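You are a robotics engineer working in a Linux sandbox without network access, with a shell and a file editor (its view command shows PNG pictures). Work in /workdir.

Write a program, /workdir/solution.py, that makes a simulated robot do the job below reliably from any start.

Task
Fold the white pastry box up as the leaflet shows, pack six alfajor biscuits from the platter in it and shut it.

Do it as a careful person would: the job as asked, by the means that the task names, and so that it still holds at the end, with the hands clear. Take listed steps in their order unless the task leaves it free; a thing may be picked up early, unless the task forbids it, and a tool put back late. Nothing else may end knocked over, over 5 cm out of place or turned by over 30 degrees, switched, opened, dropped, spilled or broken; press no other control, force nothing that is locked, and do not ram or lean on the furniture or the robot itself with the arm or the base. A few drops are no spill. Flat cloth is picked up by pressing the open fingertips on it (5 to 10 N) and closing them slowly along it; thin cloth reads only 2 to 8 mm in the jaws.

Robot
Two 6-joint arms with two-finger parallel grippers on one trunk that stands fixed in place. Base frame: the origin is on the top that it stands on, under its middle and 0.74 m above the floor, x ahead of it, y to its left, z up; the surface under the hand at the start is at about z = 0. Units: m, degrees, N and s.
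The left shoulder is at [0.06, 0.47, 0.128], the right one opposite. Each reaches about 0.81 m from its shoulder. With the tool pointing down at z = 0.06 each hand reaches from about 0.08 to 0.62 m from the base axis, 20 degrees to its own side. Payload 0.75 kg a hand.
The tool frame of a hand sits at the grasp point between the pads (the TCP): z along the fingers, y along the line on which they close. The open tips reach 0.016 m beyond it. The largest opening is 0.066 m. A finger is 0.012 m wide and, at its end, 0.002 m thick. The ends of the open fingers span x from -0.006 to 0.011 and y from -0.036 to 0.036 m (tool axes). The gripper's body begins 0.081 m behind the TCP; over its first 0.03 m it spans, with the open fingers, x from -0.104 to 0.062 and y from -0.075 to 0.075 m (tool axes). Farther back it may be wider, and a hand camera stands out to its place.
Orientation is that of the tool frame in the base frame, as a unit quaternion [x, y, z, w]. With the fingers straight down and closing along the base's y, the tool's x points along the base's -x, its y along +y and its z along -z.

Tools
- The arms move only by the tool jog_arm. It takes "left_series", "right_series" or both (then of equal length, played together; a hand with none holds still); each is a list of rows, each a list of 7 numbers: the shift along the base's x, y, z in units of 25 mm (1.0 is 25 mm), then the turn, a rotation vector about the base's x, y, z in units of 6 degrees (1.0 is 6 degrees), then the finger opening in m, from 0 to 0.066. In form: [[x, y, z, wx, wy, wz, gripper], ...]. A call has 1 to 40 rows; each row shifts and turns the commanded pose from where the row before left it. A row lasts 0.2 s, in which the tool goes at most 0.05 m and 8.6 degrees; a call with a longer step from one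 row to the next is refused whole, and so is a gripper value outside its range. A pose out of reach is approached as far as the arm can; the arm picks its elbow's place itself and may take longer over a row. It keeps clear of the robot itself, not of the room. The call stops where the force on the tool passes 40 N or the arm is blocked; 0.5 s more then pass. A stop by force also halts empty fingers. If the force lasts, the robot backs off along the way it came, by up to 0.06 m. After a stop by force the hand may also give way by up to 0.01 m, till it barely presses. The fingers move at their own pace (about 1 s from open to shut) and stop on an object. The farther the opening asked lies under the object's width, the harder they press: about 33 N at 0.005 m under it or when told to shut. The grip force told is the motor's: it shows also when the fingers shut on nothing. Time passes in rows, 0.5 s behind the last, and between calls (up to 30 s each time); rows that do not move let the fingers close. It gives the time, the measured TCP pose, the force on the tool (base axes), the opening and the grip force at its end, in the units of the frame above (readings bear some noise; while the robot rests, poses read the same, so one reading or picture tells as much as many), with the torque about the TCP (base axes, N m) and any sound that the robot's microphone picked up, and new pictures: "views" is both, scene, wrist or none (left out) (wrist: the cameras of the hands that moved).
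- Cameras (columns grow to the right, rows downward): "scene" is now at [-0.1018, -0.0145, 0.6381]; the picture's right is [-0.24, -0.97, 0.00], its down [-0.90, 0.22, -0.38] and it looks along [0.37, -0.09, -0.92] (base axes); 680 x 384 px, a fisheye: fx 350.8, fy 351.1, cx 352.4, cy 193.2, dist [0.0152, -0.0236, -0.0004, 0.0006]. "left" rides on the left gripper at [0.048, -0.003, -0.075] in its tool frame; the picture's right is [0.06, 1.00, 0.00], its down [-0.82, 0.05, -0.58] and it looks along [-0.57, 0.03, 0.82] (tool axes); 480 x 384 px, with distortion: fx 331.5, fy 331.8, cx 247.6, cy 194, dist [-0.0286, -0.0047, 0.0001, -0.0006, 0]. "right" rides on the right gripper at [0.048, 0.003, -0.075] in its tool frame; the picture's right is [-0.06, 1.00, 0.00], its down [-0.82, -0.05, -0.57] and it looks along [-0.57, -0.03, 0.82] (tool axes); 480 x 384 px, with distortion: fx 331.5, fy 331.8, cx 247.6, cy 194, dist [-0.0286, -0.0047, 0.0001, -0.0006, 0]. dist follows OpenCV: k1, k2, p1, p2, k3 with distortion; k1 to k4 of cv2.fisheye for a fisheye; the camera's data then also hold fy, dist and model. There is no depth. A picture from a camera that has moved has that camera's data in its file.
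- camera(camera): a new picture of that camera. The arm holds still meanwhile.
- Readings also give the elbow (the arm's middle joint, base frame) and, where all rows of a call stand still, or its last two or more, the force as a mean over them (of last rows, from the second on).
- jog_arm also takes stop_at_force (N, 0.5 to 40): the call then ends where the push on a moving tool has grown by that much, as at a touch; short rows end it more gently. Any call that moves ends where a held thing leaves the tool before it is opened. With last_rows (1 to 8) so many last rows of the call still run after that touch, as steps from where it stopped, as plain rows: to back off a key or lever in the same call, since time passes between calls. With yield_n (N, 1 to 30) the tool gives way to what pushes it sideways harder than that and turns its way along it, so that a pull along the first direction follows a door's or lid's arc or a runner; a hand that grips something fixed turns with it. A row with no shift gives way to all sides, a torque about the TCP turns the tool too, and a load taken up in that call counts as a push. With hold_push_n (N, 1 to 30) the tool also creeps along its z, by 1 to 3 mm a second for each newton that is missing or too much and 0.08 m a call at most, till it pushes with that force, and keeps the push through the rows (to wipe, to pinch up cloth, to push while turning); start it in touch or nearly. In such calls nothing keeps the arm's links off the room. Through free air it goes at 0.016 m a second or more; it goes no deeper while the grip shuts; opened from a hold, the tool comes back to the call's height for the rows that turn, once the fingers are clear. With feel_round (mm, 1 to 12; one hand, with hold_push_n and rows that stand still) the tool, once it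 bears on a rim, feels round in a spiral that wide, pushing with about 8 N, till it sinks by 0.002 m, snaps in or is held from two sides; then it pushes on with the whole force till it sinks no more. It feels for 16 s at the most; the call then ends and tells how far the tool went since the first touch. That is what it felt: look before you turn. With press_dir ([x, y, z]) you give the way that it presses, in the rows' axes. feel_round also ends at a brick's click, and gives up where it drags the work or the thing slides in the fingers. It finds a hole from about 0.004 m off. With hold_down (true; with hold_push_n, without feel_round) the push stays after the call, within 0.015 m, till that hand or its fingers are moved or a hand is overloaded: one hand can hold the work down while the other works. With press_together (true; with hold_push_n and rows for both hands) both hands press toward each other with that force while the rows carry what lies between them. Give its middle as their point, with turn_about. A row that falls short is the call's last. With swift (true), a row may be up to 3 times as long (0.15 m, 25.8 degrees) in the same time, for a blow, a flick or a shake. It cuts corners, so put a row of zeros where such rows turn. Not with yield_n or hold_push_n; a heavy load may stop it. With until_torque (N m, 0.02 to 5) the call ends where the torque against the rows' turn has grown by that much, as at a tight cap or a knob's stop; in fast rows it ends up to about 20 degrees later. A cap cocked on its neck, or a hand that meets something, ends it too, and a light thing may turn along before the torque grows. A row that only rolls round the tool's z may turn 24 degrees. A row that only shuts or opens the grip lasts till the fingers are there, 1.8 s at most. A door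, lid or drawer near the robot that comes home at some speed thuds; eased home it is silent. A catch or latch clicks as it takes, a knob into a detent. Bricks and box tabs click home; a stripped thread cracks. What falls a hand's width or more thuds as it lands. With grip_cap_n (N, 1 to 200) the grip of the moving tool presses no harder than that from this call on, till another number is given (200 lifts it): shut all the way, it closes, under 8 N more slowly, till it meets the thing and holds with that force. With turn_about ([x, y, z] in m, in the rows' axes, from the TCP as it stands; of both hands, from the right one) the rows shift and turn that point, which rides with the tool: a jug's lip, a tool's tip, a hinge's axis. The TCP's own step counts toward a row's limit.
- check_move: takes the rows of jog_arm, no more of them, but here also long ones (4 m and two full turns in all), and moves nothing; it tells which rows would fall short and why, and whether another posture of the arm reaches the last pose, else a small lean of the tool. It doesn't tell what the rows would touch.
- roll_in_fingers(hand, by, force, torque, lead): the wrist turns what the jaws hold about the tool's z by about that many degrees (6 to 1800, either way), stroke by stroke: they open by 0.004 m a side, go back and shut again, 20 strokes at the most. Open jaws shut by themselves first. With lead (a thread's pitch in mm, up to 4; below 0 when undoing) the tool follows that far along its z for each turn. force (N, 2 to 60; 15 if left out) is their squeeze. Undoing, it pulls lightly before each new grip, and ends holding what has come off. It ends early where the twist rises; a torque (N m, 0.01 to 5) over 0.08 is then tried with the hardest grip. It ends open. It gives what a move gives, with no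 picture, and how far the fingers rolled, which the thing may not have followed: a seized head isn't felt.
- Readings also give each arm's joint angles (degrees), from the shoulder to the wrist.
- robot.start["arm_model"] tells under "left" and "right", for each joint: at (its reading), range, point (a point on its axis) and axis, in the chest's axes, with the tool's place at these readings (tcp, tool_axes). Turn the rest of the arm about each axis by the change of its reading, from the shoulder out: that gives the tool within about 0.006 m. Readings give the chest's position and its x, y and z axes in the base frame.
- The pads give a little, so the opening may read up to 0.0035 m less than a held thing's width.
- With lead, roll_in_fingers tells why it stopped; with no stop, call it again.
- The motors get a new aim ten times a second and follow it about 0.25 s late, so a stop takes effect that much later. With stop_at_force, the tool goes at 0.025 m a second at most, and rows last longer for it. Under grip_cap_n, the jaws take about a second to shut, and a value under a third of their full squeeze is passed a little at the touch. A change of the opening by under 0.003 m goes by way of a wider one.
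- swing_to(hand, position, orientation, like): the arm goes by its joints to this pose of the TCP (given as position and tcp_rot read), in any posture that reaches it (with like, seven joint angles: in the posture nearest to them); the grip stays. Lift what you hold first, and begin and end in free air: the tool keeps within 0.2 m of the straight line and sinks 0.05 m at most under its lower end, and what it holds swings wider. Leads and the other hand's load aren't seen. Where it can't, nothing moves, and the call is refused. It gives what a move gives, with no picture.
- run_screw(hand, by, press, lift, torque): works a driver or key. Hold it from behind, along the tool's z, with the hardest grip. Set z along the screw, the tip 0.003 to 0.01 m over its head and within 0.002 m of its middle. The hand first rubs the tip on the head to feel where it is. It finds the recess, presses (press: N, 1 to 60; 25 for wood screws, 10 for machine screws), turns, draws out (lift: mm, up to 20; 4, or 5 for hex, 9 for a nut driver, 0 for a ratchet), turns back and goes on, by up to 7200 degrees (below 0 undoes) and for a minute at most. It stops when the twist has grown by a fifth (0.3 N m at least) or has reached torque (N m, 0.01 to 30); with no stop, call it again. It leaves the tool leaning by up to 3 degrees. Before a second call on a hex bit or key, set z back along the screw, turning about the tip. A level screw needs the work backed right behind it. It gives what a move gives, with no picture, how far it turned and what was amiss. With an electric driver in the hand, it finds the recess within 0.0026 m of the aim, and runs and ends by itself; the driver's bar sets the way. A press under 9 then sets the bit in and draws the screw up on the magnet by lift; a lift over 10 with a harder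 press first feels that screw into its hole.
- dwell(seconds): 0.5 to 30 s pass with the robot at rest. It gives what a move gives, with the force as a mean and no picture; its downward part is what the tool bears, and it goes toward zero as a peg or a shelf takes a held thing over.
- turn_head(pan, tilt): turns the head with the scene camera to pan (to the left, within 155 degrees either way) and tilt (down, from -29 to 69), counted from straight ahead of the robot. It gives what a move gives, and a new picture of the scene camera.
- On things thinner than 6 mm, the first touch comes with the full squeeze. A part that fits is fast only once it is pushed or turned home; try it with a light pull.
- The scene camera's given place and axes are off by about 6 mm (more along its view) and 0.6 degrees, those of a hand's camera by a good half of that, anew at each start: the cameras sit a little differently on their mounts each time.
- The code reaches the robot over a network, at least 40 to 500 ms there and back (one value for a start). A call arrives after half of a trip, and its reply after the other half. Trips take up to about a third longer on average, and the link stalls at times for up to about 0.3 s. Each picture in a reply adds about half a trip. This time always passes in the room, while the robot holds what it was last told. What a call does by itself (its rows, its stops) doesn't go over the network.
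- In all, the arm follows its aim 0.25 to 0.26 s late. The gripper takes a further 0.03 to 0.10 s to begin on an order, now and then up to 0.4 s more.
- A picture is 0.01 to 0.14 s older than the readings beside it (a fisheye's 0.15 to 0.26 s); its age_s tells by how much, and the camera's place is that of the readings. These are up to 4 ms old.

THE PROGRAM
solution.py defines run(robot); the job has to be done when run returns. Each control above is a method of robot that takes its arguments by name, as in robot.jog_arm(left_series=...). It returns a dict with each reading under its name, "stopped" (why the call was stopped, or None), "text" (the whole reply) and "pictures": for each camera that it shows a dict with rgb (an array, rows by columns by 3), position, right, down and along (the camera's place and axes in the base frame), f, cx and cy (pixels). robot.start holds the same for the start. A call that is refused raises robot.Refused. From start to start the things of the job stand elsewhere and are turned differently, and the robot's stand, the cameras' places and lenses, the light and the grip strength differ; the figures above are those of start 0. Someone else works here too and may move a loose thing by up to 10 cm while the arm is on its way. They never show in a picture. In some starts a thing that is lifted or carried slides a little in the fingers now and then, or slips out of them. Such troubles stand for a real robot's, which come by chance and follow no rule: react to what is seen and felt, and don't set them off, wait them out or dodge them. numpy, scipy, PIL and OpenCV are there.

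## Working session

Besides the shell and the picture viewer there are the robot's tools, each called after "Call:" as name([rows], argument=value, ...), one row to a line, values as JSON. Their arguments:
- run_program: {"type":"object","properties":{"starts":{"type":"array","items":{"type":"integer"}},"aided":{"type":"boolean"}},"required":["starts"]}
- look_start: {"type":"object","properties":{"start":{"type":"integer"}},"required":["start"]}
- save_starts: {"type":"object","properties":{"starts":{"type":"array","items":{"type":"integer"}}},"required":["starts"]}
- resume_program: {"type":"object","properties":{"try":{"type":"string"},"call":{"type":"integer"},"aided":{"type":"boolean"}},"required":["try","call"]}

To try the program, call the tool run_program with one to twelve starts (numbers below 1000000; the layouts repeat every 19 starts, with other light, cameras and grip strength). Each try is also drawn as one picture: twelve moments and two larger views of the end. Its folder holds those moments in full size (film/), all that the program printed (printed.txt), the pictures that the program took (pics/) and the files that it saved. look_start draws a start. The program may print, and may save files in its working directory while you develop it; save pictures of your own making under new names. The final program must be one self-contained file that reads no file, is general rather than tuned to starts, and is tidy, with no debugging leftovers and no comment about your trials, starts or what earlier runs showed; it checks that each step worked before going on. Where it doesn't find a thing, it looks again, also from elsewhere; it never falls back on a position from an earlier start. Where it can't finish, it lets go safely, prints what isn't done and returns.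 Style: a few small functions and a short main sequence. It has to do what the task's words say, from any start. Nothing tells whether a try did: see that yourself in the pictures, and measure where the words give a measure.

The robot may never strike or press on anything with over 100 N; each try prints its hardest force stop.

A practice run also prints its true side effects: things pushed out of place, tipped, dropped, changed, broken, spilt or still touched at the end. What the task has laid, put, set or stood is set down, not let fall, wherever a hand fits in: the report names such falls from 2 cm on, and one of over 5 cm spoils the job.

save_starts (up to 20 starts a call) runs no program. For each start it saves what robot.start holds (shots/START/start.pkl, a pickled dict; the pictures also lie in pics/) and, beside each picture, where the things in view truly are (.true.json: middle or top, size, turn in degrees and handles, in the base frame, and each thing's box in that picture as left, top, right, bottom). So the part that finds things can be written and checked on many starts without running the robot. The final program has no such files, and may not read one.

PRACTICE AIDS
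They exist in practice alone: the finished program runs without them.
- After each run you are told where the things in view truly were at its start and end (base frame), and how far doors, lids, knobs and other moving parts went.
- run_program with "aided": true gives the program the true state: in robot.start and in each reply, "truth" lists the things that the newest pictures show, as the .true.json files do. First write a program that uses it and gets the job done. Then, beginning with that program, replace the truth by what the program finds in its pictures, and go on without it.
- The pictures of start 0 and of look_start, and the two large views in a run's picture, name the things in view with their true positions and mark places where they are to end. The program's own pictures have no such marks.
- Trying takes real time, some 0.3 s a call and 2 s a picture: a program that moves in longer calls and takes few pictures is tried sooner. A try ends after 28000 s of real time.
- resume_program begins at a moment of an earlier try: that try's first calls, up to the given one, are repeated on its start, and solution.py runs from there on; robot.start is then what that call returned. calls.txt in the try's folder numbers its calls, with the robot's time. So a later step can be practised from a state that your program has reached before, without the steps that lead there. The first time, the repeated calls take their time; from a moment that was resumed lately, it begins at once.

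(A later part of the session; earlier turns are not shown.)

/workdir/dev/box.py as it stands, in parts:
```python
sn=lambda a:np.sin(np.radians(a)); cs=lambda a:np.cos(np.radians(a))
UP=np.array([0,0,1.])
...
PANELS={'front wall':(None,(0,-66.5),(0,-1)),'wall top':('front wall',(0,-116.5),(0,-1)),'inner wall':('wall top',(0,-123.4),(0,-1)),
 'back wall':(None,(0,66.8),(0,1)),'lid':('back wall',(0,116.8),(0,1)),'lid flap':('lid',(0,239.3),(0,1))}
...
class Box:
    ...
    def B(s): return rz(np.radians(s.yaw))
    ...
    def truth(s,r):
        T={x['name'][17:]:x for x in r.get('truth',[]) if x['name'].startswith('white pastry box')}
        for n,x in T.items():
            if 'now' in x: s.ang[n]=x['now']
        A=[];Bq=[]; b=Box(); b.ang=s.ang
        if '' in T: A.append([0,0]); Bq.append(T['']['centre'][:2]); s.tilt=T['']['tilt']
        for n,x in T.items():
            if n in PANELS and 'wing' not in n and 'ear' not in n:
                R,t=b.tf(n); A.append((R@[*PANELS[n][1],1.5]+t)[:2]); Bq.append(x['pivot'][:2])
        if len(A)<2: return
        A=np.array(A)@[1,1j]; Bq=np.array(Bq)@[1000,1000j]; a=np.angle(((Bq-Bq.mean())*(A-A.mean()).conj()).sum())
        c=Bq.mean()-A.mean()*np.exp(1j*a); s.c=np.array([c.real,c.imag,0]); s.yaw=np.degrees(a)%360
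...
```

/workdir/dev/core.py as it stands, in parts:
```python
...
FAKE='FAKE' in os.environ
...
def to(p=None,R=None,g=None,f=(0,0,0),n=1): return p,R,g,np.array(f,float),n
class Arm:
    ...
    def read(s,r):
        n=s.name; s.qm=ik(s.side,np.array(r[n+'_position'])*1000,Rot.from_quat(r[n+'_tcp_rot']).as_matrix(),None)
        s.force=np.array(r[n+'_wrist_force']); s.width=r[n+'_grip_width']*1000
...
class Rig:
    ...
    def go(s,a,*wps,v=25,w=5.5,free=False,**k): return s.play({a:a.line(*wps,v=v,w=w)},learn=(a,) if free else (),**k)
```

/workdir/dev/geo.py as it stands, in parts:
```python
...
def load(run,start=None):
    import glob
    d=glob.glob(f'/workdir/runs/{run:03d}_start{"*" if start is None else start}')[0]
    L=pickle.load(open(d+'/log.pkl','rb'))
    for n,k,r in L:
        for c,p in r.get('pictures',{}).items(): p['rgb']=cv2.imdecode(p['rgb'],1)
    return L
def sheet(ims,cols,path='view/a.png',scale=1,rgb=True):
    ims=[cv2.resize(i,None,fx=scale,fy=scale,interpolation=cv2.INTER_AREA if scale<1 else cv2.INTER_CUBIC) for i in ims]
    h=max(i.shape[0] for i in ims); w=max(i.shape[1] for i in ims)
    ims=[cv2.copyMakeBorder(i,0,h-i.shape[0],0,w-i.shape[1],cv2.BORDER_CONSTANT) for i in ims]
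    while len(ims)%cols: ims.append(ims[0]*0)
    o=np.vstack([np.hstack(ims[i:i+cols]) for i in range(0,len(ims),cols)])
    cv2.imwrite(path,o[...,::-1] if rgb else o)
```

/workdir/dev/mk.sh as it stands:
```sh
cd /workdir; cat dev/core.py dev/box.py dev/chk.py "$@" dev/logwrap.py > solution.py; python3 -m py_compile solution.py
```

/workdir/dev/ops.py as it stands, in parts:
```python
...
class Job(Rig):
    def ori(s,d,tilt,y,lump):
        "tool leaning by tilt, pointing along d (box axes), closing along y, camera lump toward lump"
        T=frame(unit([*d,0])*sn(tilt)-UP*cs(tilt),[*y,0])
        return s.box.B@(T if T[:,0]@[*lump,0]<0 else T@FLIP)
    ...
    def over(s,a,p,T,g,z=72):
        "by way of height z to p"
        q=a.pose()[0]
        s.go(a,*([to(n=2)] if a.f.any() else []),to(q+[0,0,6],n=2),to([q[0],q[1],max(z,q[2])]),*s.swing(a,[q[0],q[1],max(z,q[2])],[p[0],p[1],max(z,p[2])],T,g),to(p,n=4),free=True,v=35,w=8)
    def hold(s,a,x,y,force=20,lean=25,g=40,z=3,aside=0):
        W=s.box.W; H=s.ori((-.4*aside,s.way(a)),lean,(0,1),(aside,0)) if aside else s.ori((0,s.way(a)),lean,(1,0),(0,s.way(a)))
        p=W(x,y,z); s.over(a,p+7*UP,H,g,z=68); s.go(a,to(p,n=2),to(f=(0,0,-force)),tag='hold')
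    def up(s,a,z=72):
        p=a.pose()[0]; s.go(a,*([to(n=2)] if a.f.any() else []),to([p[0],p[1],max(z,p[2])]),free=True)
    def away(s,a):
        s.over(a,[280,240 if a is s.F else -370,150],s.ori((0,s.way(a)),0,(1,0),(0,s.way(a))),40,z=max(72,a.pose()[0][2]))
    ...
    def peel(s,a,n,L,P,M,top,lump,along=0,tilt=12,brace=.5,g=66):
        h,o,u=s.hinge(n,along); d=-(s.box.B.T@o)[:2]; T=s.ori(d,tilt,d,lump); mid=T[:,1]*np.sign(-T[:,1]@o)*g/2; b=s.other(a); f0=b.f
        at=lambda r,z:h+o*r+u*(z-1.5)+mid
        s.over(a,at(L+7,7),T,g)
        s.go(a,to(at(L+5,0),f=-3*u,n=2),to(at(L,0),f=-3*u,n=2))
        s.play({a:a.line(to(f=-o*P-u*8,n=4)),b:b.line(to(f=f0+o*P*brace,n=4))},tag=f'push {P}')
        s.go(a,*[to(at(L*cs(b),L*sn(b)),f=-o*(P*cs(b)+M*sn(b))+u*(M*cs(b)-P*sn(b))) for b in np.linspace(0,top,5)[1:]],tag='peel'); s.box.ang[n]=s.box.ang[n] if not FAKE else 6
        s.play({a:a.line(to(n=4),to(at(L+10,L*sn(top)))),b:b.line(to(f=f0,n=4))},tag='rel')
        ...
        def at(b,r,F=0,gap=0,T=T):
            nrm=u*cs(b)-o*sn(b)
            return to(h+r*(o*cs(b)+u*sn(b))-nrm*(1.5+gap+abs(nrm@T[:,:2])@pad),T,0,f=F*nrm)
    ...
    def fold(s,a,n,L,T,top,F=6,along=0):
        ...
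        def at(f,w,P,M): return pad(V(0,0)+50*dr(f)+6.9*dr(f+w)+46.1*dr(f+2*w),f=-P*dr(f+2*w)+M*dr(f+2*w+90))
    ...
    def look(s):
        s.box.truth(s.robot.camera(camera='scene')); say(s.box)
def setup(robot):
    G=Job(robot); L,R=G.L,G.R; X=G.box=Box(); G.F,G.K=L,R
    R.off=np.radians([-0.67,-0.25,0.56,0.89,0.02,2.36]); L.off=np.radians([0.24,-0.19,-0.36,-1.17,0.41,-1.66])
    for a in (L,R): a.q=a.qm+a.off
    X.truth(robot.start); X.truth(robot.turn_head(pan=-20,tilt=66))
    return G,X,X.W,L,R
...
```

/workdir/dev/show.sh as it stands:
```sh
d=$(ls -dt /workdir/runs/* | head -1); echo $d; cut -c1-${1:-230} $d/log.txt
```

```bash
cd /workdir; grep -n "" runs/032_start12/calls.txt | tail -3; cat > dev/e12.py <<'E'
def run(robot):
    G,X,W,F,K=setup(robot)
    X.ang.update(dict.fromkeys(['left side','right side','left front ear','left back ear','right front ear','right back ear','front wall','wall top','inner wall','left lid wing','right lid wing'],90))
    if FAKE: X.c=np.array([242,-32,0.]); X.yaw=180
    X.truth(robot.start)
    G.away(F); G.away(K)
    n='lid flap'; G.hold(F,0,160,g=24,lean=32,force=26)
    for P,tilt,g in ((20,14,30),(26,14,30),(20,8,44),(26,8,44)):
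        G.peel(K,n,42,P,3,30,(-1,0),tilt=tilt,g=g)
        if X.ang[n]>4 and not FAKE: break
    G.fold(K,n,42,G.ori((0,-1),24,(0,1),(-1,0)),102); G.away(K); G.away(F); G.look()
E
bash dev/mk.sh dev/ops.py dev/e12.py; python3 dev/fake.py | tail -30
```

```text
174:174 502.4 s jog_arm
175:175 508.8 s jog_arm
176:176 509.2 s camera
   !! l reach 12@16/21   << 4 t15  l [ 242 -192   10] e [ -2.1   2.5
   !! l reach 22@0/6   << 5 t17 hold l [ 242 -192    3] e [ -6.6  
   !! l reach 23@0/4   << 8 t24 push 20 r [ 242 -299    4] e [ 4.5
   !! hands 13@4/5   << 9 t26 peel r [ 242 -293   25] e [ 4.8 10
   !! l reach 23@0/5, hands 13@0/5   << 10 t28 rel r [ 242 -309   25] e [ 1.3 -0
   !! l reach 23@0/4   << 13 t33 push 26 r [ 242 -299    4] e [ 6.
   !! hands 13@3/4   << 14 t35 peel r [ 242 -293   25] e [ 4.9 1
   !! l reach 23@0/5, hands 13@0/5   << 15 t36 rel r [ 242 -309   25] e [1.7 0.1
   !! hands 7@8/10   << 16 t39  r [ 242 -299   10] e [-0.1 -0.4 
   !! hands 4@3/4   << 17 t41  r [ 242 -292    3] e [3.8 2.1 1.
   !! l reach 23@0/4, hands 4@0/4   << 18 t42 push 20 r [ 242 -292    3] e [ 6.
   !! hands 2@4/5   << 19 t44 peel r [ 242 -286   24] e [ 6.  1
   !! l reach 23@0/5, hands 2@0/5   << 20 t46 rel r [ 242 -302   24] e [2.  0.1
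   !! hands 7@7/9   << 21 t48  r [ 242 -299   10] e [-0.  -0.1 
   !! hands 4@3/4   << 22 t50  r [ 242 -292    3] e [3.9 2.1 1.
   !! l reach 23@0/4, hands 4@0/4   << 23 t51 push 26 r [ 242 -292    3] e [ 8.
   !! hands 2@3/4   << 24 t53 peel r [ 242 -286   24] e [ 5.8 1
   !! l reach 23@0/5, hands 2@0/5   << 25 t54 rel r [ 242 -302   24] e [2.  0.2
   !! hands 10@0/13   << 26 t58  r [ 242 -323    6] e [ 0.5 -0.1 
   !! hands 17@5/6   << 28 t61 90 r [ 242 -275   35] e [4.8 5.2 
   !! hands 12@1/2   << 29 t62 102 r [ 242 -267   34] e [4.4 5. 
   !! hands 17@0/7   << 30 t64 back r [ 242 -297   19] e [ 0.5 -
   !! l reach 12@7/26   << 32 t75  l [280 240 150] e [ 1.9  0.1 20.
   B 242 -32 180.0 FW=90 WT=90 IW=90 LF=51.394000000000005 LS=90 LFE=90 LBE=90 LLW=90 RS=90 RFE=90 RBE=90 RLW=90 time 75.3
```

Call:
resume_program(try="032_start12", call=176, aided=true)

```text
start 12: the program ran to its end; ended at 559 s after 18 calls; force stops 0; side effects: none; picture: runs/033_start12/film.png
truly, at the start (base frame, m): white pastry box middle [0.25, -0.077, 0.002], turned 174.0 degrees; alfajor biscuit middle [0.224, 0.169, 0.017], turned 106.0 degrees; white pastry box inside top [0.25, -0.078, 0.003], turned 174.0 degrees; alfajor biscuit middle [0.141, 0.234, 0.017], turned -104.0 degrees; alfajor biscuit middle [0.149, 0.161, 0.017], turned -154.0 degrees; alfajor biscuit middle [0.298, 0.177, 0.017], turned 6.0 degrees; alfajor biscuit middle [0.291, 0.25, 0.017], turned 56.0 degrees; alfajor biscuit middle [0.216, 0.242, 0.017], turned 156.0 degrees; white pastry box left lid wing middle [0.334, -0.268, 0.002], turned to 0.0 degrees (shut 90.0, open 0.0); white pastry box lid flap middle [0.223, -0.336, 0.002], turned to 0.0 degrees (shut 90.0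, open 0.0); white pastry box lid middle [0.232, -0.254, 0.002], turned to -0.0 degrees (shut 90.0, open 0.0); platter middle [0.22, 0.206, 0.006], turned 96.0 degrees; white pastry box left back ear middle [0.354, -0.179, 0.002], turned to 0.0 degrees (shut 90.0, open 0.0); white pastry box back wall middle [0.241, -0.168, 0.002], turned to -0.0 degrees (shut 90.0, open 0.0); white pastry box right lid wing middle [0.129, -0.246, 0.002], turned to 0.0 degrees (shut 90.0, open 0.0); white pastry box left side middle [0.364, -0.089, 0.002], turned to -0.0 degrees (shut 90.0, open 0.0)
truly, at the end (base frame, m): white pastry box middle [0.242, -0.032, 0.002], turned -180.0 degrees; alfajor biscuit middle [0.224, 0.169, 0.017], turned 106.0 degrees; white pastry box inside top [0.242, -0.034, 0.003], turned -180.0 degrees; alfajor biscuit middle [0.141, 0.234, 0.017], turned -104.0 degrees; alfajor biscuit middle [0.149, 0.161, 0.017], turned -154.0 degrees; alfajor biscuit middle [0.298, 0.177, 0.017], turned 6.0 degrees; alfajor biscuit middle [0.291, 0.25, 0.017], turned 56.0 degrees; alfajor biscuit middle [0.216, 0.242, 0.017], turned 156.0 degrees; white pastry box lid flap middle [0.243, -0.285, 0.017], turned to 50.6 degrees (shut 90.0, open 0.0); platter middle [0.22, 0.206, 0.006], turned 96.0 degrees; white pastry box left lid wing middle [0.327, -0.213, 0.02], turned to 92.0 degrees (shut 90.0, open 0.0); white pastry box lid middle [0.243, -0.21, 0.002], turned to 0.0 degrees (shut 90.0, open 0.0); white pastry box wall top middle [0.242, 0.032, 0.052], turned to 79.8 degrees (shut 90.0, open 0.0); white pastry box right lid wing middle [0.159, -0.214, 0.02], turned to 91.6 degrees (shut 90.0, open 0.0); white pastry box left front ear middle [0.302, 0.032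, 0.027], turned to 89.6 degrees (shut 90.0, open 0.0); white pastry box front wall middle [0.242, 0.035, 0.027], turned to 89.5 degrees (shut 90.0, open 0.0)
truly, parts that move: white pastry box left lid wing turns from 90 (shut) to 0 (open) degrees: 0 at the start, 0 to 172 on the way, 92 at the end; white pastry box lid flap turns from 90 (shut) to 0 (open) degrees: 0 at the start, 0 to 101.5 on the way, 50.6 at the end; white pastry box lid turns from 90 (shut) to 0 (open) degrees: -0 at the start, -0.1 to 0.2 on the way, 0 at the end; white pastry box left back ear turns from 90 (shut) to 0 (open) degrees: 0 at the start, 0 to 89.9 on the way, 89.7 at the end; white pastry box back wall turns from 90 (shut) to 0 (open) degrees: -0 at the start, -0.2 to 0.1 on the way, -0.1 at the end; white pastry box right lid wing turns from 90 (shut) to 0 (open) degrees: 0 at the start, 0 to 172 on the way, 91.6 at the end; white pastry box left side turns from 90 (shut) to 0 (open) degrees: -0 at the start, -0 to 89.6 on the way, 88.7 at the end; white pastry box right back ear turns from 90 (shut) to 0 (open) degrees: 89.1 at the start, 88.9 to 89.1 on the way, 88.9 at the end
```

```bash
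cd /workdir; bash dev/show.sh 190 | grep -v '!!'
```

```text
/workdir/runs/033_start12
2 t514  l [280 240 150] e [-0.9  4.   2.2] F [0 0 1] g 39.7  | 
3 t516  r [ 280 -370  150] e [-0.9  0.4 -1. ] F [-1  0  4] g 40.0  | 
4 t521  l [ 242 -192   10] e [-1.9  2.1 -0. ] F [ 2 -5  4] g 23.9  | RS=89 RBE=89
5 t523 hold l [ 242 -192    3] e [-1.5  1.6  2.7] F [-2  7 26] g 23.9  | B 242 -33 180
6 t528  r [ 242 -307   11] e [-1.5 -0.9 -1.2] F [2 1 5] g 30.1  | 
7 t530  r [ 242 -300    4] e [-0.4 -5.1 -0.2] F [-14 -20  22] g 31.6  | 
8 t532 push 20 r [ 242 -300    4] e [ 0.2  0.5 -0.1] F [ -6 -22  15] g 32.5 
8 t532 push 20 l [ 242 -192    3] e [-1.7  1.4  2.6] F [-3 18 17] g 23.9  | 
9 t534 peel r [ 242 -294   25] e [ 0.3 -1.4 -3.1] F [  0 -16  -5] g 32.5  | LF=26
10 t536 rel r [ 242 -310   25] e [ 1.3  0.5 -0.8] F [ 6  5 -5] g 30.1 
10 t536 rel l [ 242 -192    3] e [-1.3  0.6  2.8] F [-4 10 24] g 23.9  | LF=8
11 t539  r [ 242 -324    6] e [-0.   0.2 -1. ] F [1 0 5] g 0.0  | 
12 t541 under r [ 242 -310    0] e [-0.6 -5.3 -1.1] F [-10 -25  15] g 0.0  | 
13 t543 90 r [ 242 -275   34] e [0.6 0.8 1. ] F [-5 -8  2] g 0.0  | B 241 -31 180 LF=91
14 t544 102 r [ 242 -268   34] e [1.2 0.5 0.3] F [-6 -7  0] g 0.0  | LF=102
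15 t546 back r [ 242 -297   19] e [ 1.6  0.2 -0.2] F [0 0 5] g 0.0  | B 242 -31 180 LF=56
16 t552  r [ 280 -370  150] e [1.6 0.1 0. ] F [-6 -4 -4] g 40.0  | LF=51
17 t558  l [280 240 150] e [ 1.2 -1.3  2. ] F [ 6 -8  1] g 39.7  | B 242 -32 180
   B 242 -32 180.2 FW=89.5 WT=79.8 IW=90 LF=50.6 LS=90 LFE=89.6 LBE=89.7 LLW=92.0 RS=88.7 RFE=90 RBE=88.9 RLW=91.6
```

```bash
cd /workdir; cat > dev/ops2.py <<'E'
def dirv(a): return np.array([cs(a),sn(a)])
def lidpts(b,t,fl):
    h=np.array([66.8,1.5])+50*dirv(b); c=h+122.5*dirv(b+t); return h,c,c+42*dirv(b+t+fl)
def behind(G,b,t,s,N=0,gap=0,tilt=38,fl=51):
    "closed fingers of K against the outside of the lid"
    h,c,e=lidpts(b,t,fl); p=h+s*dirv(b+t); n=dirv(b+t+90)
    if b+t<107-tilt+5:
        p[1]=max(p[1],8); p[0]=max(q[0]-(q[1]-p[1])/np.tan(np.radians(107-tilt)) for q in (p,c,e))
        n=dirv(197-tilt)
    p=p-n*(3.5+gap); X=G.box
    return to(X.W(0,*p),G.ori((0,-1),tilt,(0,1),(-1,0)),0,f=X.B@[0,*(N*n)])
def backwall(G):
    F,K,X=G.F,G.K,G.box; at=lambda *a,**k:behind(G,*a,**k)
    G.hold(F,0,-8,g=0,lean=30,aside=-.01,force=22)
    G.over(K,*at(0,0,122,gap=10)[:3])
    G.go(K,at(0,0,122,n=0) if 0 else at(0,0,122),*[at(b,b*.8,122-b*.4,2) for b in range(4,57,4)],tag='raise')
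    G.go(K,*[at(b,t,s,N) for b,t,s,N in ((58,43,85,3),(61,40,65,3),(65,37,45,4),(70,32,28,6),(76,27,14,7),(82,24,6,9),(87,22,4,11),(90,22,4,14),(90,22,4,14))],tag='slide',views='scene')
    G.go(K,*[at(b,t,s,0,2) for b,t,s in ((84,22,8),(76,27,18),(68,34,40),(60,40,70),(55,40,100),(50,30,110),(45,20,112),(40,15,115))],tag='back')
    X.ang.update({'back wall':45,'lid':20}); G.up(K,190); G.away(K); G.up(F); G.away(F); G.look()
def shut1(G):
    F,K,X=G.F,G.K,G.box; at=lambda *a,**k:behind(G,*a,**k)
    T=G.ori((0,1),45,(1,0),(0,1)); p=X.W(0,-60,57)
    G.over(F,p+8*UP,T,50,z=80); G.go(F,to(p,n=2),to(f=-25*UP),tag='stop')
    b,t=X.ang['back wall'],X.ang['lid']
    G.over(K,*at(b,t,112,gap=12)[:3],z=170)
    G.go(K,at(b,t,112),*[at(*v) for v in np.linspace((b,t,112,1),(64,36,85,3),7)[1:]],tag='raise')
    G.go(K,*[at(*v) for v in ((69,35,70,3),(74,35,55,4),(79,35,42,6),(84,35,33,7))],tag='slide')
    G.go(K,*[at(*v) for v in ((87,36,30,8),(90,38,30,10),(90,42,30,11))],tag='90')
    G.go(K,*[at(*v) for v in ((90,46,30,12),(90,50,30,13),(90,55,32,13),(90,60,34,13))],tag='60',views='both')
E
cat > dev/e13.py <<'E'
def run(robot):
    G,X,W,F,K=setup(robot)
    X.ang.update(dict.fromkeys(['left side','right side','left front ear','left back ear','right front ear','right back ear','front wall','wall top','inner wall','left lid wing','right lid wing'],90)); X.ang['lid flap']=51
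    if FAKE: X.c=np.array([242,-32,0.]); X.yaw=180
    X.truth(robot.start)
    G.away(F); G.away(K)
    backwall(G); shut1(G)
E
bash dev/mk.sh dev/ops.py dev/ops2.py dev/e13.py; python3 dev/fake.py | tail -30
```

```text
   !! l finger inner wall 3@20/21   << 4 t15  l [242 -24  10] e [-2.   3.2 -5.1
   !! r lid flap 3@6/7   << 18 t57 raise r [ 242 -109  131] e [1.9 4
   !! r lid flap 0@0/4, r lid 1@2/4, r left lid wing 4@3/4   << 19 t58 slide r [242 -91  82] e [-2.9  0.
   !! r lid 0@1/3, r lid flap 0@0/3, r left lid wing 0@0/3   << 20 t60 90 r [242 -81  76] e [-1.6  3.9 -
   !! r lid 0@0/4, r lid flap 0@0/4, r left lid wing 0@0/4   << 21 t61 60 r [242 -71  72] e [-2.5  1.1 -
21 t61 60 r [242 -71  72] e [-2.5  1.1 -7.8] F [0 0 0] g 0.0  |  time 61.3
```

```bash
cd /workdir; cat >> dev/ops2.py <<'E'
def flap(G,top):
    F,K,X=G.F,G.K,G.box
    n='lid flap'; G.hold(F,0,160,g=24,lean=32,force=26)
    for P in (20,22,26):
        G.peel(K,n,42,P,3,36,(-1,0),tilt=14,g=30)
        if X.ang[n]>4 or FAKE: break
    G.fold(K,n,42,G.ori((0,-1),24,(0,1),(-1,0)),top); G.away(K); G.up(F)
E
sed -i 's/^    backwall(G); shut1(G)/    flap(G,102); backwall(G); shut1(G)/; s/; X.ang\[.lid flap.\]=51//' dev/e13.py; bash dev/mk.sh dev/ops.py dev/ops2.py dev/e13.py; python3 dev/fake.py | tail -30
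```

```text
   !! l reach 12@16/21   << 4 t15  l [ 242 -192   10] e [ -2.1   2.5
   !! l reach 22@0/6   << 5 t17 hold l [ 242 -192    3] e [ -6.6  
   !! l reach 23@0/4   << 8 t24 push 20 r [ 242 -299    4] e [ 4.5
   !! hands 9@3/4   << 9 t26 peel r [ 242 -291   28] e [ 4.1 10
   !! l reach 23@0/5, hands 9@0/5   << 10 t28 rel r [ 242 -309   28] e [ 1.2 -0
   !! hands 17@5/6   << 13 t34 90 r [ 242 -275   35] e [4.7 5.  
   !! hands 12@1/2   << 14 t35 102 r [ 242 -267   34] e [4.3 4.8
   !! hands 17@0/7   << 15 t37 back r [ 242 -297   19] e [ 0.4 -
   !! l reach 12@6/7   << 17 t44  l [ 242 -192   72] e [ 5.7 -4.3 
   !! l reach 10@1/20, l finger inner wall 3@19/20   << 18 t49  l [242 -24  10] e [ -3.3   5.2 -
   !! r lid flap 3@6/7   << 32 t91 raise r [ 242 -109  131] e [1.9 4
   !! r lid flap 0@0/4, r lid 1@2/4, r left lid wing 4@3/4   << 33 t93 slide r [242 -91  82] e [-2.9  0.
   !! r lid 0@1/3, r lid flap 0@0/3, r left lid wing 0@0/3   << 34 t94 90 r [242 -81  76] e [-1.7  3.9 -
   !! r lid 0@0/4, r lid flap 0@0/4, r left lid wing 0@0/4   << 35 t96 60 r [242 -71  72] e [-2.5  1.1 -
35 t96 60 r [242 -71  72] e [-2.5  1.1 -7.8] F [0 0 0] g 0.0  |  time 95.70000000000002
```

Call:
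resume_program(try="032_start12", call=176, aided=true)

```text
start 12: the program ran to its end; ended at 575 s after 23 calls; force stops 1, the hardest at 40 N; side effects: wj box is still touched; wj box flap is still touched; picture: runs/034_start12/film.png
truly, at the start (base frame, m): white pastry box middle [0.25, -0.077, 0.002], turned 174.0 degrees; alfajor biscuit middle [0.224, 0.169, 0.017], turned 106.0 degrees; white pastry box inside top [0.25, -0.078, 0.003], turned 174.0 degrees; alfajor biscuit middle [0.141, 0.234, 0.017], turned -104.0 degrees; alfajor biscuit middle [0.149, 0.161, 0.017], turned -154.0 degrees; alfajor biscuit middle [0.298, 0.177, 0.017], turned 6.0 degrees; alfajor biscuit middle [0.291, 0.25, 0.017], turned 56.0 degrees; alfajor biscuit middle [0.216, 0.242, 0.017], turned 156.0 degrees; white pastry box left lid wing middle [0.334, -0.268, 0.002], turned to 0.0 degrees (shut 90.0, open 0.0); white pastry box lid flap middle [0.223, -0.336, 0.002], turned to 0.0 degrees (shut 90.0, open 0.0); white pastry box lid middle [0.232, -0.254, 0.002], turned to -0.0 degrees (shut 90.0, open 0.0); platter middle [0.22, 0.206, 0.006], turned 96.0 degrees; white pastry box left back ear middle [0.354, -0.179, 0.002], turned to 0.0 degrees (shut 90.0, open 0.0); white pastry box back wall middle [0.241, -0.168, 0.002], turned to -0.0 degrees (shut 90.0, open 0.0); white pastry box right lid wing middle [0.129, -0.246, 0.002], turned to 0.0 degrees (shut 90.0, open 0.0); white pastry box left side middle [0.364, -0.089, 0.002], turned to -0.0 degrees (shut 90.0, open 0.0)
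truly, at the end (base frame, m): white pastry box middle [0.241, -0.026, 0.002], turned -180.0 degrees; alfajor biscuit middle [0.224, 0.169, 0.017], turned 106.0 degrees; white pastry box inside top [0.241, -0.028, 0.003], turned -180.0 degrees; alfajor biscuit middle [0.141, 0.234, 0.017], turned -104.0 degrees; alfajor biscuit middle [0.149, 0.161, 0.017], turned -154.0 degrees; alfajor biscuit middle [0.298, 0.177, 0.017], turned 6.0 degrees; alfajor biscuit middle [0.291, 0.25, 0.017], turned 56.0 degrees; alfajor biscuit middle [0.216, 0.242, 0.017], turned 156.0 degrees; white pastry box lid flap middle [0.242, -0.071, 0.106], turned to 83.6 degrees (shut 90.0, open 0.0); white pastry box inner wall middle [0.241, 0.034, 0.028], turned to 95.0 degrees (shut 90.0, open 0.0); white pastry box front wall middle [0.241, 0.041, 0.027], turned to 89.5 degrees (shut 90.0, open 0.0); white pastry box wall top middle [0.241, 0.038, 0.052], turned to 84.2 degrees (shut 90.0, open 0.0); white pastry box lid middle [0.242, -0.116, 0.057], turned to 115.1 degrees (shut 90.0, open 0.0); white pastry box left back ear middle [0.312, -0.068, 0.027], turned to 137.5 degrees (shut 90.0, open 0.0); white pastry box left side middle [0.331, -0.026, 0.027], turned to 88.9 degrees (shut 90.0, open 0.0); white pastry box right back ear middle [0.171, -0.069, 0.027], turned to 137.6 degrees (shut 90.0, open 0.0)
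truly, parts that move: white pastry box left lid wing turns from 90 (shut) to 0 (open) degrees: 0 at the start, 0 to 92 on the way, 92 at the end; white pastry box lid flap turns from 90 (shut) to 0 (open) degrees: 0 at the start, 0 to 103 on the way, 83.6 at the end; white pastry box lid turns from 90 (shut) to 0 (open) degrees: -0 at the start, -0 to 117.4 on the way, 115.1 at the end; white pastry box left back ear turns from 90 (shut) to 0 (open) degrees: 0 at the start, 0 to 142.2 on the way, 137.5 at the end; white pastry box back wall turns from 90 (shut) to 0 (open) degrees: -0 at the start, -0.1 to -0 on the way, -0.1 at the end; white pastry box right lid wing turns from 90 (shut) to 0 (open) degrees: 0 at the start, 0 to 91.6 on the way, 91.6 at the end; white pastry box left side turns from 90 (shut) to 0 (open) degrees: -0 at the start, -0 to 88.9 on the way, 88.9 at the end; white pastry box wall top turns from 90 (shut) to 0 (open) degrees: 79.8 at the start, 79.8 to 84.2 on the way, 84.2 at the end
Traceback (most recent call last):
  File "solution.py", line 385, in run
    try: _run(w)
         ~~~~^^^
  File "solution.py", line 370, in run
    flap(G,102); backwall(G); shut1(G)
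                 ~~~~~~~~^^^
  File "solution.py", line 345, in backwall
    G.go(K,*[at(b,t,s,0,2) for b,t,s in ((84,22,8),(76,27,18),(68,34,40),(60,40,70),(55,40,100),(50,30,110),(45,20,112),(40,15,115))],tag='back')
    ~~~~^^^^^^^^^^^^^^^^^^^^^^^^^^^^^^^^^^^^^^^^^^^^^^^^^^^^^^^^^^^^^^^^^^^^^^^^^^^^^^^^^^^^^^^^^^^^^^^^^^^^^^^^^^^^^^^^^^^^^^^^^^^^^^^^^^^^^^^^^
  File "solution.py", line 97, in go
    def go(s,a,*wps,v=25,w=5.5,free=False,**k): return s.play({a:a.line(*wps,v=v,w=w)},learn=(a,) if free else (),**k)
                                                       ~~~~~~^^^^^^^^^^^^^^^^^^^^^^^^^^^^^^^^^^^^^^^^^^^^^^^^^^^^^^^^^
  File "solution.py", line 95, in play
    raise RuntimeError(bad)
RuntimeError: stopped in row 3 (right hand): the force on the tool passed its limit at 40 N (the readings are from after the stop); the commanded pose is now the measured one
```

```bash
cd /workdir; bash dev/show.sh 190 | grep -v '!!' | grep -v '|  *$'
```

```text
/workdir/runs/034_start12
4 t521  l [ 242 -192   10] e [-0.8  2.8 -0.2] F [ 1 -2  4] g 23.9  | LS=89 RBE=89
5 t523 hold l [ 242 -192    3] e [-1.8  1.   2.5] F [-1  6 26] g 23.6  | B 241 -34 180 RS=89
8 t532 push 20 r [ 241 -301    4] e [-0.4  0.3  0.2] F [ -8 -19  13] g 32.5 
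9 t534 peel r [ 241 -293   28] e [-0.2 -1.1 -2.1] F [  0 -12  -3] g 31.9  | LF=36
10 t536 rel r [ 241 -311   28] e [ 1.   0.6 -0.9] F [ 7  6 -4] g 30.1 
10 t536 rel l [ 242 -192    3] e [-1.7  1.1  2.5] F [ 0 -3 29] g 23.6  | LF=16
13 t542 90 r [ 241 -277   34] e [ 0.1  0.1 -0.4] F [-6 -8  2] g 0.0  | LF=91
14 t544 102 r [ 241 -270   34] e [ 0.2  0.3 -0.7] F [-5 -9  2] g 0.0  | LF=103
15 t546 back r [ 241 -299   19] e [ 0.6 -0.1  0. ] F [1 0 6] g 0.0  | LF=57
16 t552  r [ 280 -370  150] e [ 1.4  0.  -0.3] F [-5 -2 -2] g 40.0  | LF=52
17 t554  l [ 242 -192   72] e [ 0.8  0.  -2.3] F [-2  3 -6] g 23.9  | B 242 -34 180
18 t559  l [242 -26  10] e [-0.2 -0.7  4.3] F [ 1 -4  5] g 0.0  | IW=99
19 t561 hold l [242 -26   3] e [-0.2 -0.6  1.9] F [  4 -10  26] g 0.0  | B 241 -27 180 WT=82 IW=97
20 t566  r [ 240 -296    3] e [-1.  -0.2  0.2] F [ 1 -1  4] g 0.0  | B 241 -26 180 WT=84 IW=95 LF=47
21 t570 raise r [ 242 -106  141] e [-0.4  0.1 -0.7] F [-4 -7 -1] g 0.0  | B 241 -23 180 L=90 LF=52
22 t573 slide r [241 -91  57] e [ 0.9 23.4 47.3] F [-5  3 34] g 0.0  | B 241 -26 180 L=117 LF=90 LBE=142
23 t575 back r [ 242 -204  126] e [ -0.6 133.8 -18.3] F [-2 -7  2] g 0.0 stopped in row 3 (right hand): the force on the tool passed its limit at 40 N (the readings are from after the stop);
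```

View /workdir/runs/034_start12/film.png

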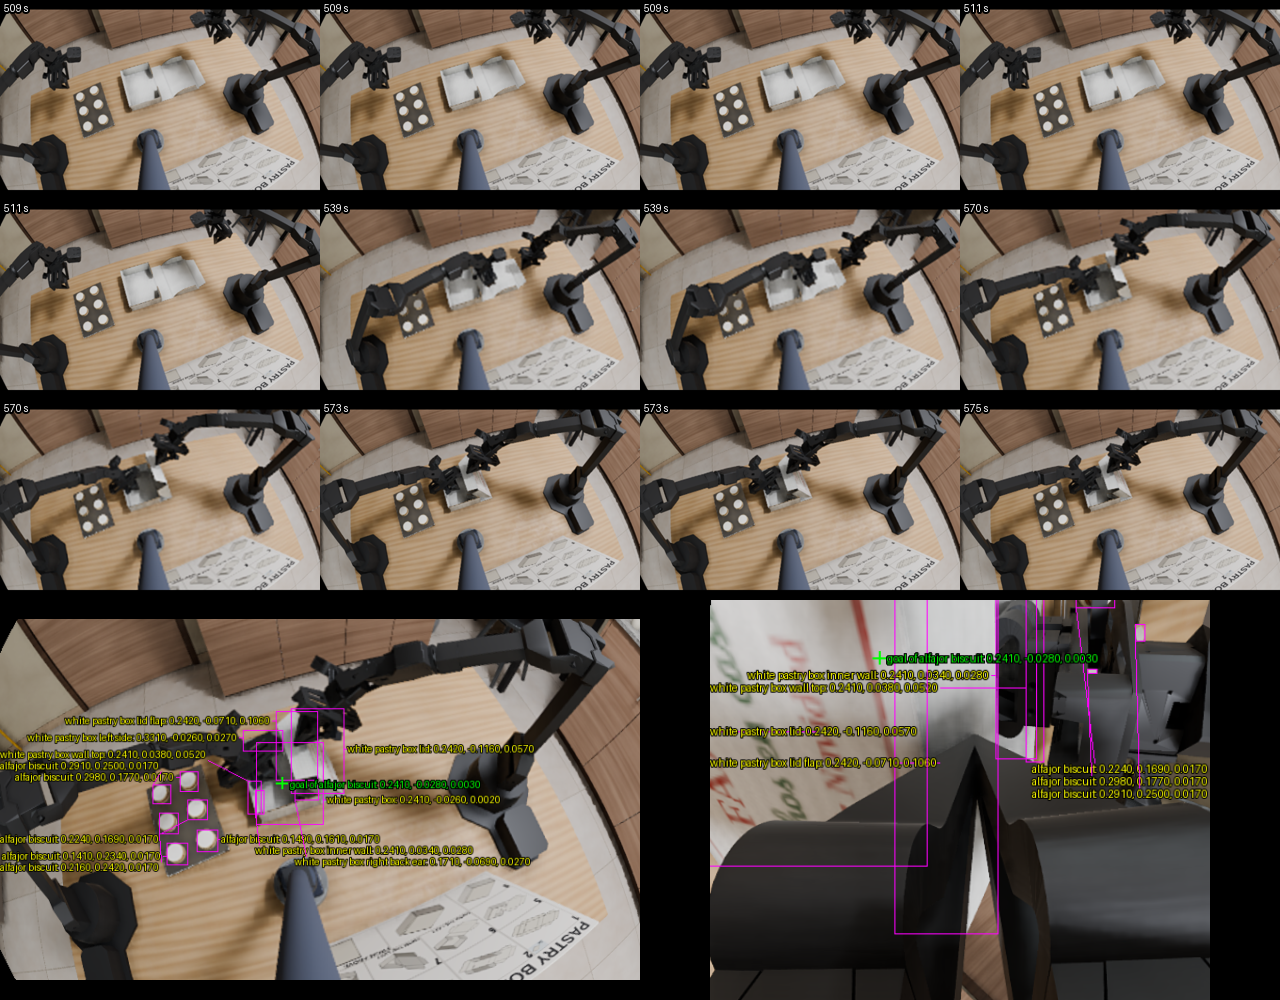

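```bash
cd /workdir; ls runs/034_start12/film; python3 -c "
import sys; sys.path.insert(0,'dev')
import geo,cv2,glob
f=sorted(glob.glob('runs/034_start12/film/*'))
geo.sheet([cv2.imread(f[i])[20:220,200:520] for i in (7,9)],2,scale=2.2,rgb=False)
L=geo.load(34)
for i in (19,20,21,22):
    print(i,[(x['name'][17:],x.get('now'),x.get('pivot'),x.get('tilt')) for x in L[i][2]['truth'] if 'box' in x['name'] and ('lid' in x['name'] or 'back w' in x['name'] or 'now' not in x)])
"
```

```text
00_509s.png
01_509s.png
02_509s.png
03_511s.png
04_511s.png
05_539s.png
06_539s.png
07_570s.png
08_570s.png
09_573s.png
10_573s.png
11_575s.png
19 [('', None, None, 0), ('inside', None, None, None)]
20 [('', None, None, 0), ('inside', None, None, None), ('lid flap', 47.1, [0.242, -0.266, 0.002], None)]
21 [('', None, None, 0), ('inside', None, None, None), ('lid flap', 51.8, [0.242, -0.12, 0.131], None), ('lid', 90.1, [0.242, -0.142, 0.01], None)]
22 [('', None, None, 0), ('inside', None, None, None), ('lid flap', 90.3, [0.242, -0.086, 0.111], None), ('lid', 117.4, [0.242, -0.143, 0.001], None)]
```

View /workdir/view/a.png

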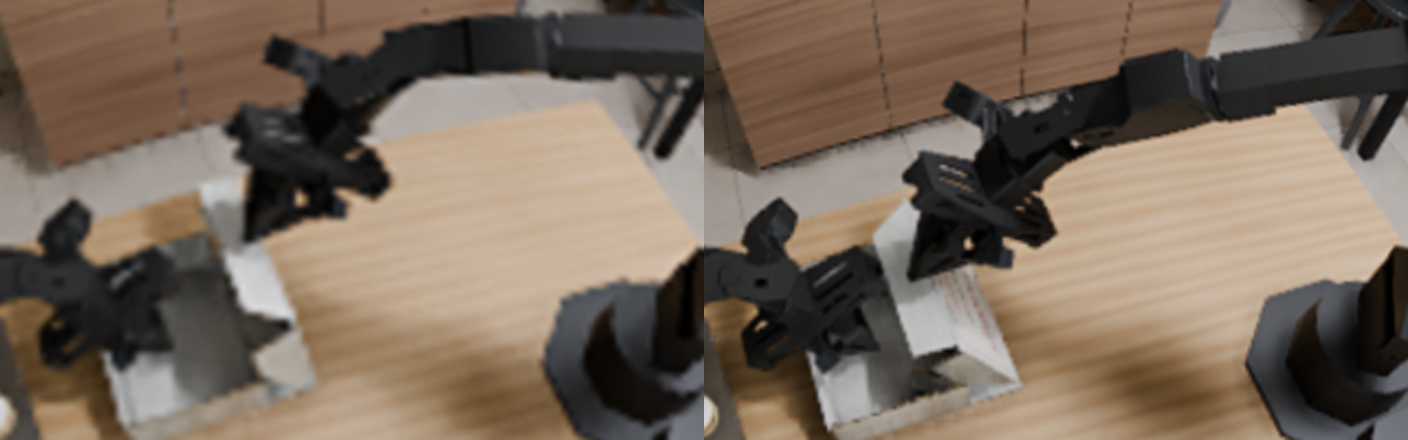

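```bash
cd /workdir; python3 - <<'E'
import re
s=open('dev/box.py').read()
s=s.replace("        A=[];Bq=[]; b=Box()","        if 'lid' in T and 'back wall' not in T and T['lid']['pivot'][2]<.047: s.ang['back wall']=round(np.degrees(np.arcsin((T['lid']['pivot'][2]*1000-1.5)/50)))\n        A=[];Bq=[]; b=Box()")
s=s.replace("if n in PANELS and 'wing' not in n and 'ear' not in n:","if n in PANELS and 'wing' not in n and 'ear' not in n and (PANELS[n][0] is None or x['pivot'][2]<.003):")
open('dev/box.py','w').write(s)
s=open('dev/ops2.py').read()
a=s.index('def backwall'); b=s.index('def shut1')
s=s[:a]+'''def tipat(G,y,z,N=0,tilt=38,n=1):
    X=G.box; return to(X.W(0,y,z),G.ori((0,-1),tilt,(0,1),(-1,0)),0,f=X.B@[0,-N,0],n=n)
def backwall(G):
    F,K,X=G.F,G.K,G.box; at=lambda *a,**k:tipat(G,*a,**k)
    G.hold(F,0,0,g=0,lean=22,aside=-.01,force=22)
    G.over(K,*at(278,8)[:3])
    for p in ((258,10,1),(252,35,1),(235,60,2),(212,80,2),(180,85,2),(150,85,3),(125,82,3),(108,75,4),(98,62,5),(90,52,6),(80,50,8),(74,50,10),(70,50,12)):
        G.go(K,at(*p,n=2),v=12,tag=f'{p}',views='scene' if p[0] in (150,70) else None)
    for p in ((80,55),(100,70),(130,85),(170,90),(220,100)): G.go(K,at(*p),v=15,tag=f'{p}')
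    G.up(K,190); G.away(K); G.up(F); G.away(F); G.look()
'''+s[b:]
open('dev/ops2.py','w').write(s)
E
sed -i 's/; shut1(G)//' dev/e13.py; bash dev/mk.sh dev/ops.py dev/ops2.py dev/e13.py; python3 dev/fake.py | tail -8
```

```text
   !! hands 9@3/4   << 9 t26 peel r [ 242 -291   28] e [ 4.1 10
   !! l reach 23@0/5, hands 9@0/5   << 10 t28 rel r [ 242 -309   28] e [ 1.2 -0
   !! hands 17@5/6   << 13 t34 90 r [ 242 -275   35] e [4.7 5.  
   !! hands 12@1/2   << 14 t35 102 r [ 242 -267   34] e [4.3 4.8
   !! hands 17@0/7   << 15 t37 back r [ 242 -297   19] e [ 0.4 -
   !! l reach 12@6/7   << 17 t44  l [ 242 -192   72] e [ 5.7 -4.3 
   !! l reach 10@1/20   << 18 t49  l [242 -32  10] e [ -3.4   5.2 -
   B 242 -32 180.0 FW=90 WT=90 IW=90 LF=51.394000000000005 LS=90 LFE=90 LBE=90 LLW=90 RS=90 RFE=90 RBE=90 RLW=90 time 90.69999999999996
```

Call:
resume_program(try="032_start12", call=176, aided=true)

```text
start 12: the program ran to its end; ended at 574 s after 25 calls; force stops 1, the hardest at 60 N; side effects: wj box is still touched; wj box lid is still touched; wj box flap is still touched; picture: runs/035_start12/film.png
truly, at the start (base frame, m): white pastry box middle [0.25, -0.077, 0.002], turned 174.0 degrees; alfajor biscuit middle [0.224, 0.169, 0.017], turned 106.0 degrees; white pastry box inside top [0.25, -0.078, 0.003], turned 174.0 degrees; alfajor biscuit middle [0.141, 0.234, 0.017], turned -104.0 degrees; alfajor biscuit middle [0.149, 0.161, 0.017], turned -154.0 degrees; alfajor biscuit middle [0.298, 0.177, 0.017], turned 6.0 degrees; alfajor biscuit middle [0.291, 0.25, 0.017], turned 56.0 degrees; alfajor biscuit middle [0.216, 0.242, 0.017], turned 156.0 degrees; white pastry box left lid wing middle [0.334, -0.268, 0.002],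 turned to 0.0 degrees (shut 90.0, open 0.0); white pastry box lid flap middle [0.223, -0.336, 0.002], turned to 0.0 degrees (shut 90.0, open 0.0); white pastry box lid middle [0.232, -0.254, 0.002], turned to -0.0 degrees (shut 90.0, open 0.0); platter middle [0.22, 0.206, 0.006], turned 96.0 degrees; white pastry box left back ear middle [0.354, -0.179, 0.002], turned to 0.0 degrees (shut 90.0, open 0.0); white pastry box back wall middle [0.241, -0.168, 0.002], turned to -0.0 degrees (shut 90.0, open 0.0); white pastry box right lid wing middle [0.129, -0.246, 0.002], turned to 0.0 degrees (shut 90.0, open 0.0); white pastry box left side middle [0.364, -0.089, 0.002], turned to -0.0 degrees (shut 90.0, open 0.0)
truly, at the end (base frame, m): white pastry box middle [0.242, -0.03, 0.002], turned -179.0 degrees; alfajor biscuit middle [0.224, 0.169, 0.017], turned 106.0 degrees; white pastry box inside top [0.242, -0.032, 0.003], turned -179.0 degrees; alfajor biscuit middle [0.141, 0.234, 0.017], turned -104.0 degrees; alfajor biscuit middle [0.149, 0.161, 0.017], turned -154.0 degrees; alfajor biscuit middle [0.298, 0.177, 0.017], turned 6.0 degrees; alfajor biscuit middle [0.291, 0.25, 0.017], turned 56.0 degrees; alfajor biscuit middle [0.216, 0.242, 0.017], turned 156.0 degrees; white pastry box lid flap middle [0.246, -0.221, 0.116], turned to 52.0 degrees (shut 90.0, open 0.0); white pastry box inner wall middle [0.241, 0.03, 0.028], turned to 99.2 degrees (shut 90.0, open 0.0); white pastry box front wall middle [0.241, 0.037, 0.027], turned to 89.5 degrees (shut 90.0, open 0.0); white pastry box wall top middle [0.241, 0.034, 0.052], turned to 79.8 degrees (shut 90.0, open 0.0); white pastry box lid middle [0.245, -0.186, 0.049], turned to 49.7 degrees (shut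 90.0, open 0.0); white pastry box left front ear middle [0.302, 0.034, 0.027], turned to 89.6 degrees (shut 90.0, open 0.0); white pastry box left side middle [0.332, -0.028, 0.027], turned to 88.7 degrees (shut 90.0, open 0.0); white pastry box left back ear middle [0.305, -0.092, 0.027], turned to 89.7 degrees (shut 90.0, open 0.0)
truly, parts that move: white pastry box left lid wing turns from 90 (shut) to 0 (open) degrees: 0 at the start, 0 to 92 on the way, 92 at the end; white pastry box lid flap turns from 90 (shut) to 0 (open) degrees: 0 at the start, 0 to 103.6 on the way, 52 at the end; white pastry box lid turns from 90 (shut) to 0 (open) degrees: -0 at the start, -0.1 to 50.2 on the way, 49.7 at the end; white pastry box left back ear turns from 90 (shut) to 0 (open) degrees: 0 at the start, 0 to 89.7 on the way, 89.7 at the end; white pastry box back wall turns from 90 (shut) to 0 (open) degrees: -0 at the start, -0.1 to -0 on the way, -0.1 at the end; white pastry box right lid wing turns from 90 (shut) to 0 (open) degrees: 0 at the start, 0 to 91.6 on the way, 91.6 at the end; white pastry box left side turns from 90 (shut) to 0 (open) degrees: -0 at the start, -0 to 88.7 on the way, 88.7 at the end; white pastry box wall top turns from 90 (shut) to 0 (open) degrees: 79.8 at the start, 79.8 to 79.8 on the way, 79.8 at the end
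Traceback (most recent call last):
  File "solution.py", line 388, in run
    try: _run(w)
         ~~~~^^^
  File "solution.py", line 373, in run
    flap(G,102); backwall(G)
                 ~~~~~~~~^^^
  File "solution.py", line 347, in backwall
    G.go(K,at(*p,n=2),v=12,tag=f'{p}',views='scene' if p[0] in (150,70) else None)
    ~~~~^^^^^^^^^^^^^^^^^^^^^^^^^^^^^^^^^^^^^^^^^^^^^^^^^^^^^^^^^^^^^^^^^^^^^^^^^^
  File "solution.py", line 97, in go
    def go(s,a,*wps,v=25,w=5.5,free=False,**k): return s.play({a:a.line(*wps,v=v,w=w)},learn=(a,) if free else (),**k)
                                                       ~~~~~~^^^^^^^^^^^^^^^^^^^^^^^^^^^^^^^^^^^^^^^^^^^^^^^^^^^^^^^^^
  File "solution.py", line 95, in play
    raise RuntimeError(bad)
RuntimeError: stopped in row 3 (right hand): the force on the tool passed its limit at 60 N (the readings are from after the stop); the commanded pose is now the measured one
```

```bash
cd /workdir; bash dev/show.sh 190 | grep -v '!!' | sed -n '/^18 /,$p'
```

```text
18 t559  l [241 -34  10] e [ 0.2  0.3 -0.7] F [ 1 -3  4] g 0.0  | IW=99
19 t561 hold l [241 -34   3] e [-0.2 -0.4  0.8] F [ 3 -8 22] g 0.0  | 
20 t567  r [ 241 -312    8] e [-1.2 -1.   0.7] F [2 1 5] g 0.0  | 
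21 t568 (258, 10, 1) r [ 241 -292   10] e [ 0.6  0.  -0.7] F [-6 -4  3] g 0.0  | BW=1 LF=57
22 t569 (252, 35, 1) r [ 241 -286   35] e [ 0.7  0.2 -0.6] F [-1  0 -8] g 0.0  | B 241 -33 180 BW=4 L=4 LF=58
23 t571 (235, 60, 2) r [ 241 -268   60] e [ 0.7  0.  -0. ] F [ 0 -2 -7] g 0.0  | BW=10 L=10 LF=70
24 t572 (212, 80, 2) r [ 241 -245   80] e [ 1.3 -1.4  0.4] F [ 1 -6 -3] g 0.0  | BW=4 L=36 LF=52
25 t574 (180, 85, 2) r [ 241 -213   85] e [  6.2 -14.7   8.5] F [1 1 2] g 0.0 stopped in row 3 (right hand): the force on the tool passed its limit at 60 N (the readings are from after the s
```

```bash
cd /workdir; python3 - <<'E'
s=open('dev/ops2.py').read()
a=s.index('def behind'); b=s.index('def shut1')
s=s[:a]+'''def behind(G,b,t,s,tilt,N=0,gap=0,z=None,fl=51):
    "closed fingers of K against the outside of the lid"
    h,c,e=lidpts(b,t,fl); p=h+s*dirv(b+t); face=107-tilt
    if z is not None: p[1]=z; p[0]=max(q[0]-(q[1]-z)/np.tan(np.radians(face)) for q in (c,e))
    n=dirv(max(face,b+t)+90); p=p-n*(3.5+gap); X=G.box
    return to(X.W(0,*p),G.ori((0,-1),tilt,(0,1),(-1,0)),0,f=X.B@[0,*(N*n)])
def backwall(G):
    F,K,X=G.F,G.K,G.box; at=lambda *a,**k:behind(G,*a,**k)
    G.hold(F,0,0,g=0,lean=22,aside=-.01,force=22)
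    G.over(K,*at(0,0,0,38,z=11,gap=14)[:3])
    for b,t,z,tilt in ((0,0,8,38),(5,6,8,38),(9,11,12,40),(13,15,28,46),(18,19,52,53),(25,23,80,58)):
        G.go(K,at(b,t,0,tilt,2,z=z),v=10,tag=f'{b} {t}')
    for v in ((35,28,72,58,2),(48,33,60,55,3),(60,36,48,50,4),(72,36,36,45,6),(82,35,28,42,8),(90,36,25,40,11)):
        G.go(K,at(*v),v=10,tag=f'{v}',views='scene' if v[0]==90 else None)
    for v in ((75,30,30,45),(60,25,45,50),(45,20,65,55),(35,12,85,55)): G.go(K,at(*v,gap=2),v=15,tag=f'{v}')
    G.go(K,to(X.W(0,215,130))); G.away(K); G.up(F); G.away(F); G.look()
'''+s[b:]
open('dev/ops2.py','w').write(s)
E
bash dev/mk.sh dev/ops.py dev/ops2.py dev/e13.py; python3 dev/fake.py | tail -8
```

```text
   !! hands 9@3/4   << 9 t26 peel r [ 242 -291   28] e [ 4.1 10
   !! l reach 23@0/5, hands 9@0/5   << 10 t28 rel r [ 242 -309   28] e [ 1.2 -0
   !! hands 17@5/6   << 13 t34 90 r [ 242 -275   35] e [4.7 5.  
   !! hands 12@1/2   << 14 t35 102 r [ 242 -267   34] e [4.3 4.8
   !! hands 17@0/7   << 15 t37 back r [ 242 -297   19] e [ 0.4 -
   !! l reach 12@6/7   << 17 t44  l [ 242 -192   72] e [ 5.7 -4.3 
   !! l reach 10@1/20   << 18 t49  l [242 -32  10] e [ -3.4   5.2 -
   B 242 -32 180.0 FW=90 WT=90 IW=90 LF=51.394000000000005 LS=90 LFE=90 LBE=90 LLW=90 RS=90 RFE=90 RBE=90 RLW=90 time 88.49999999999997
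```

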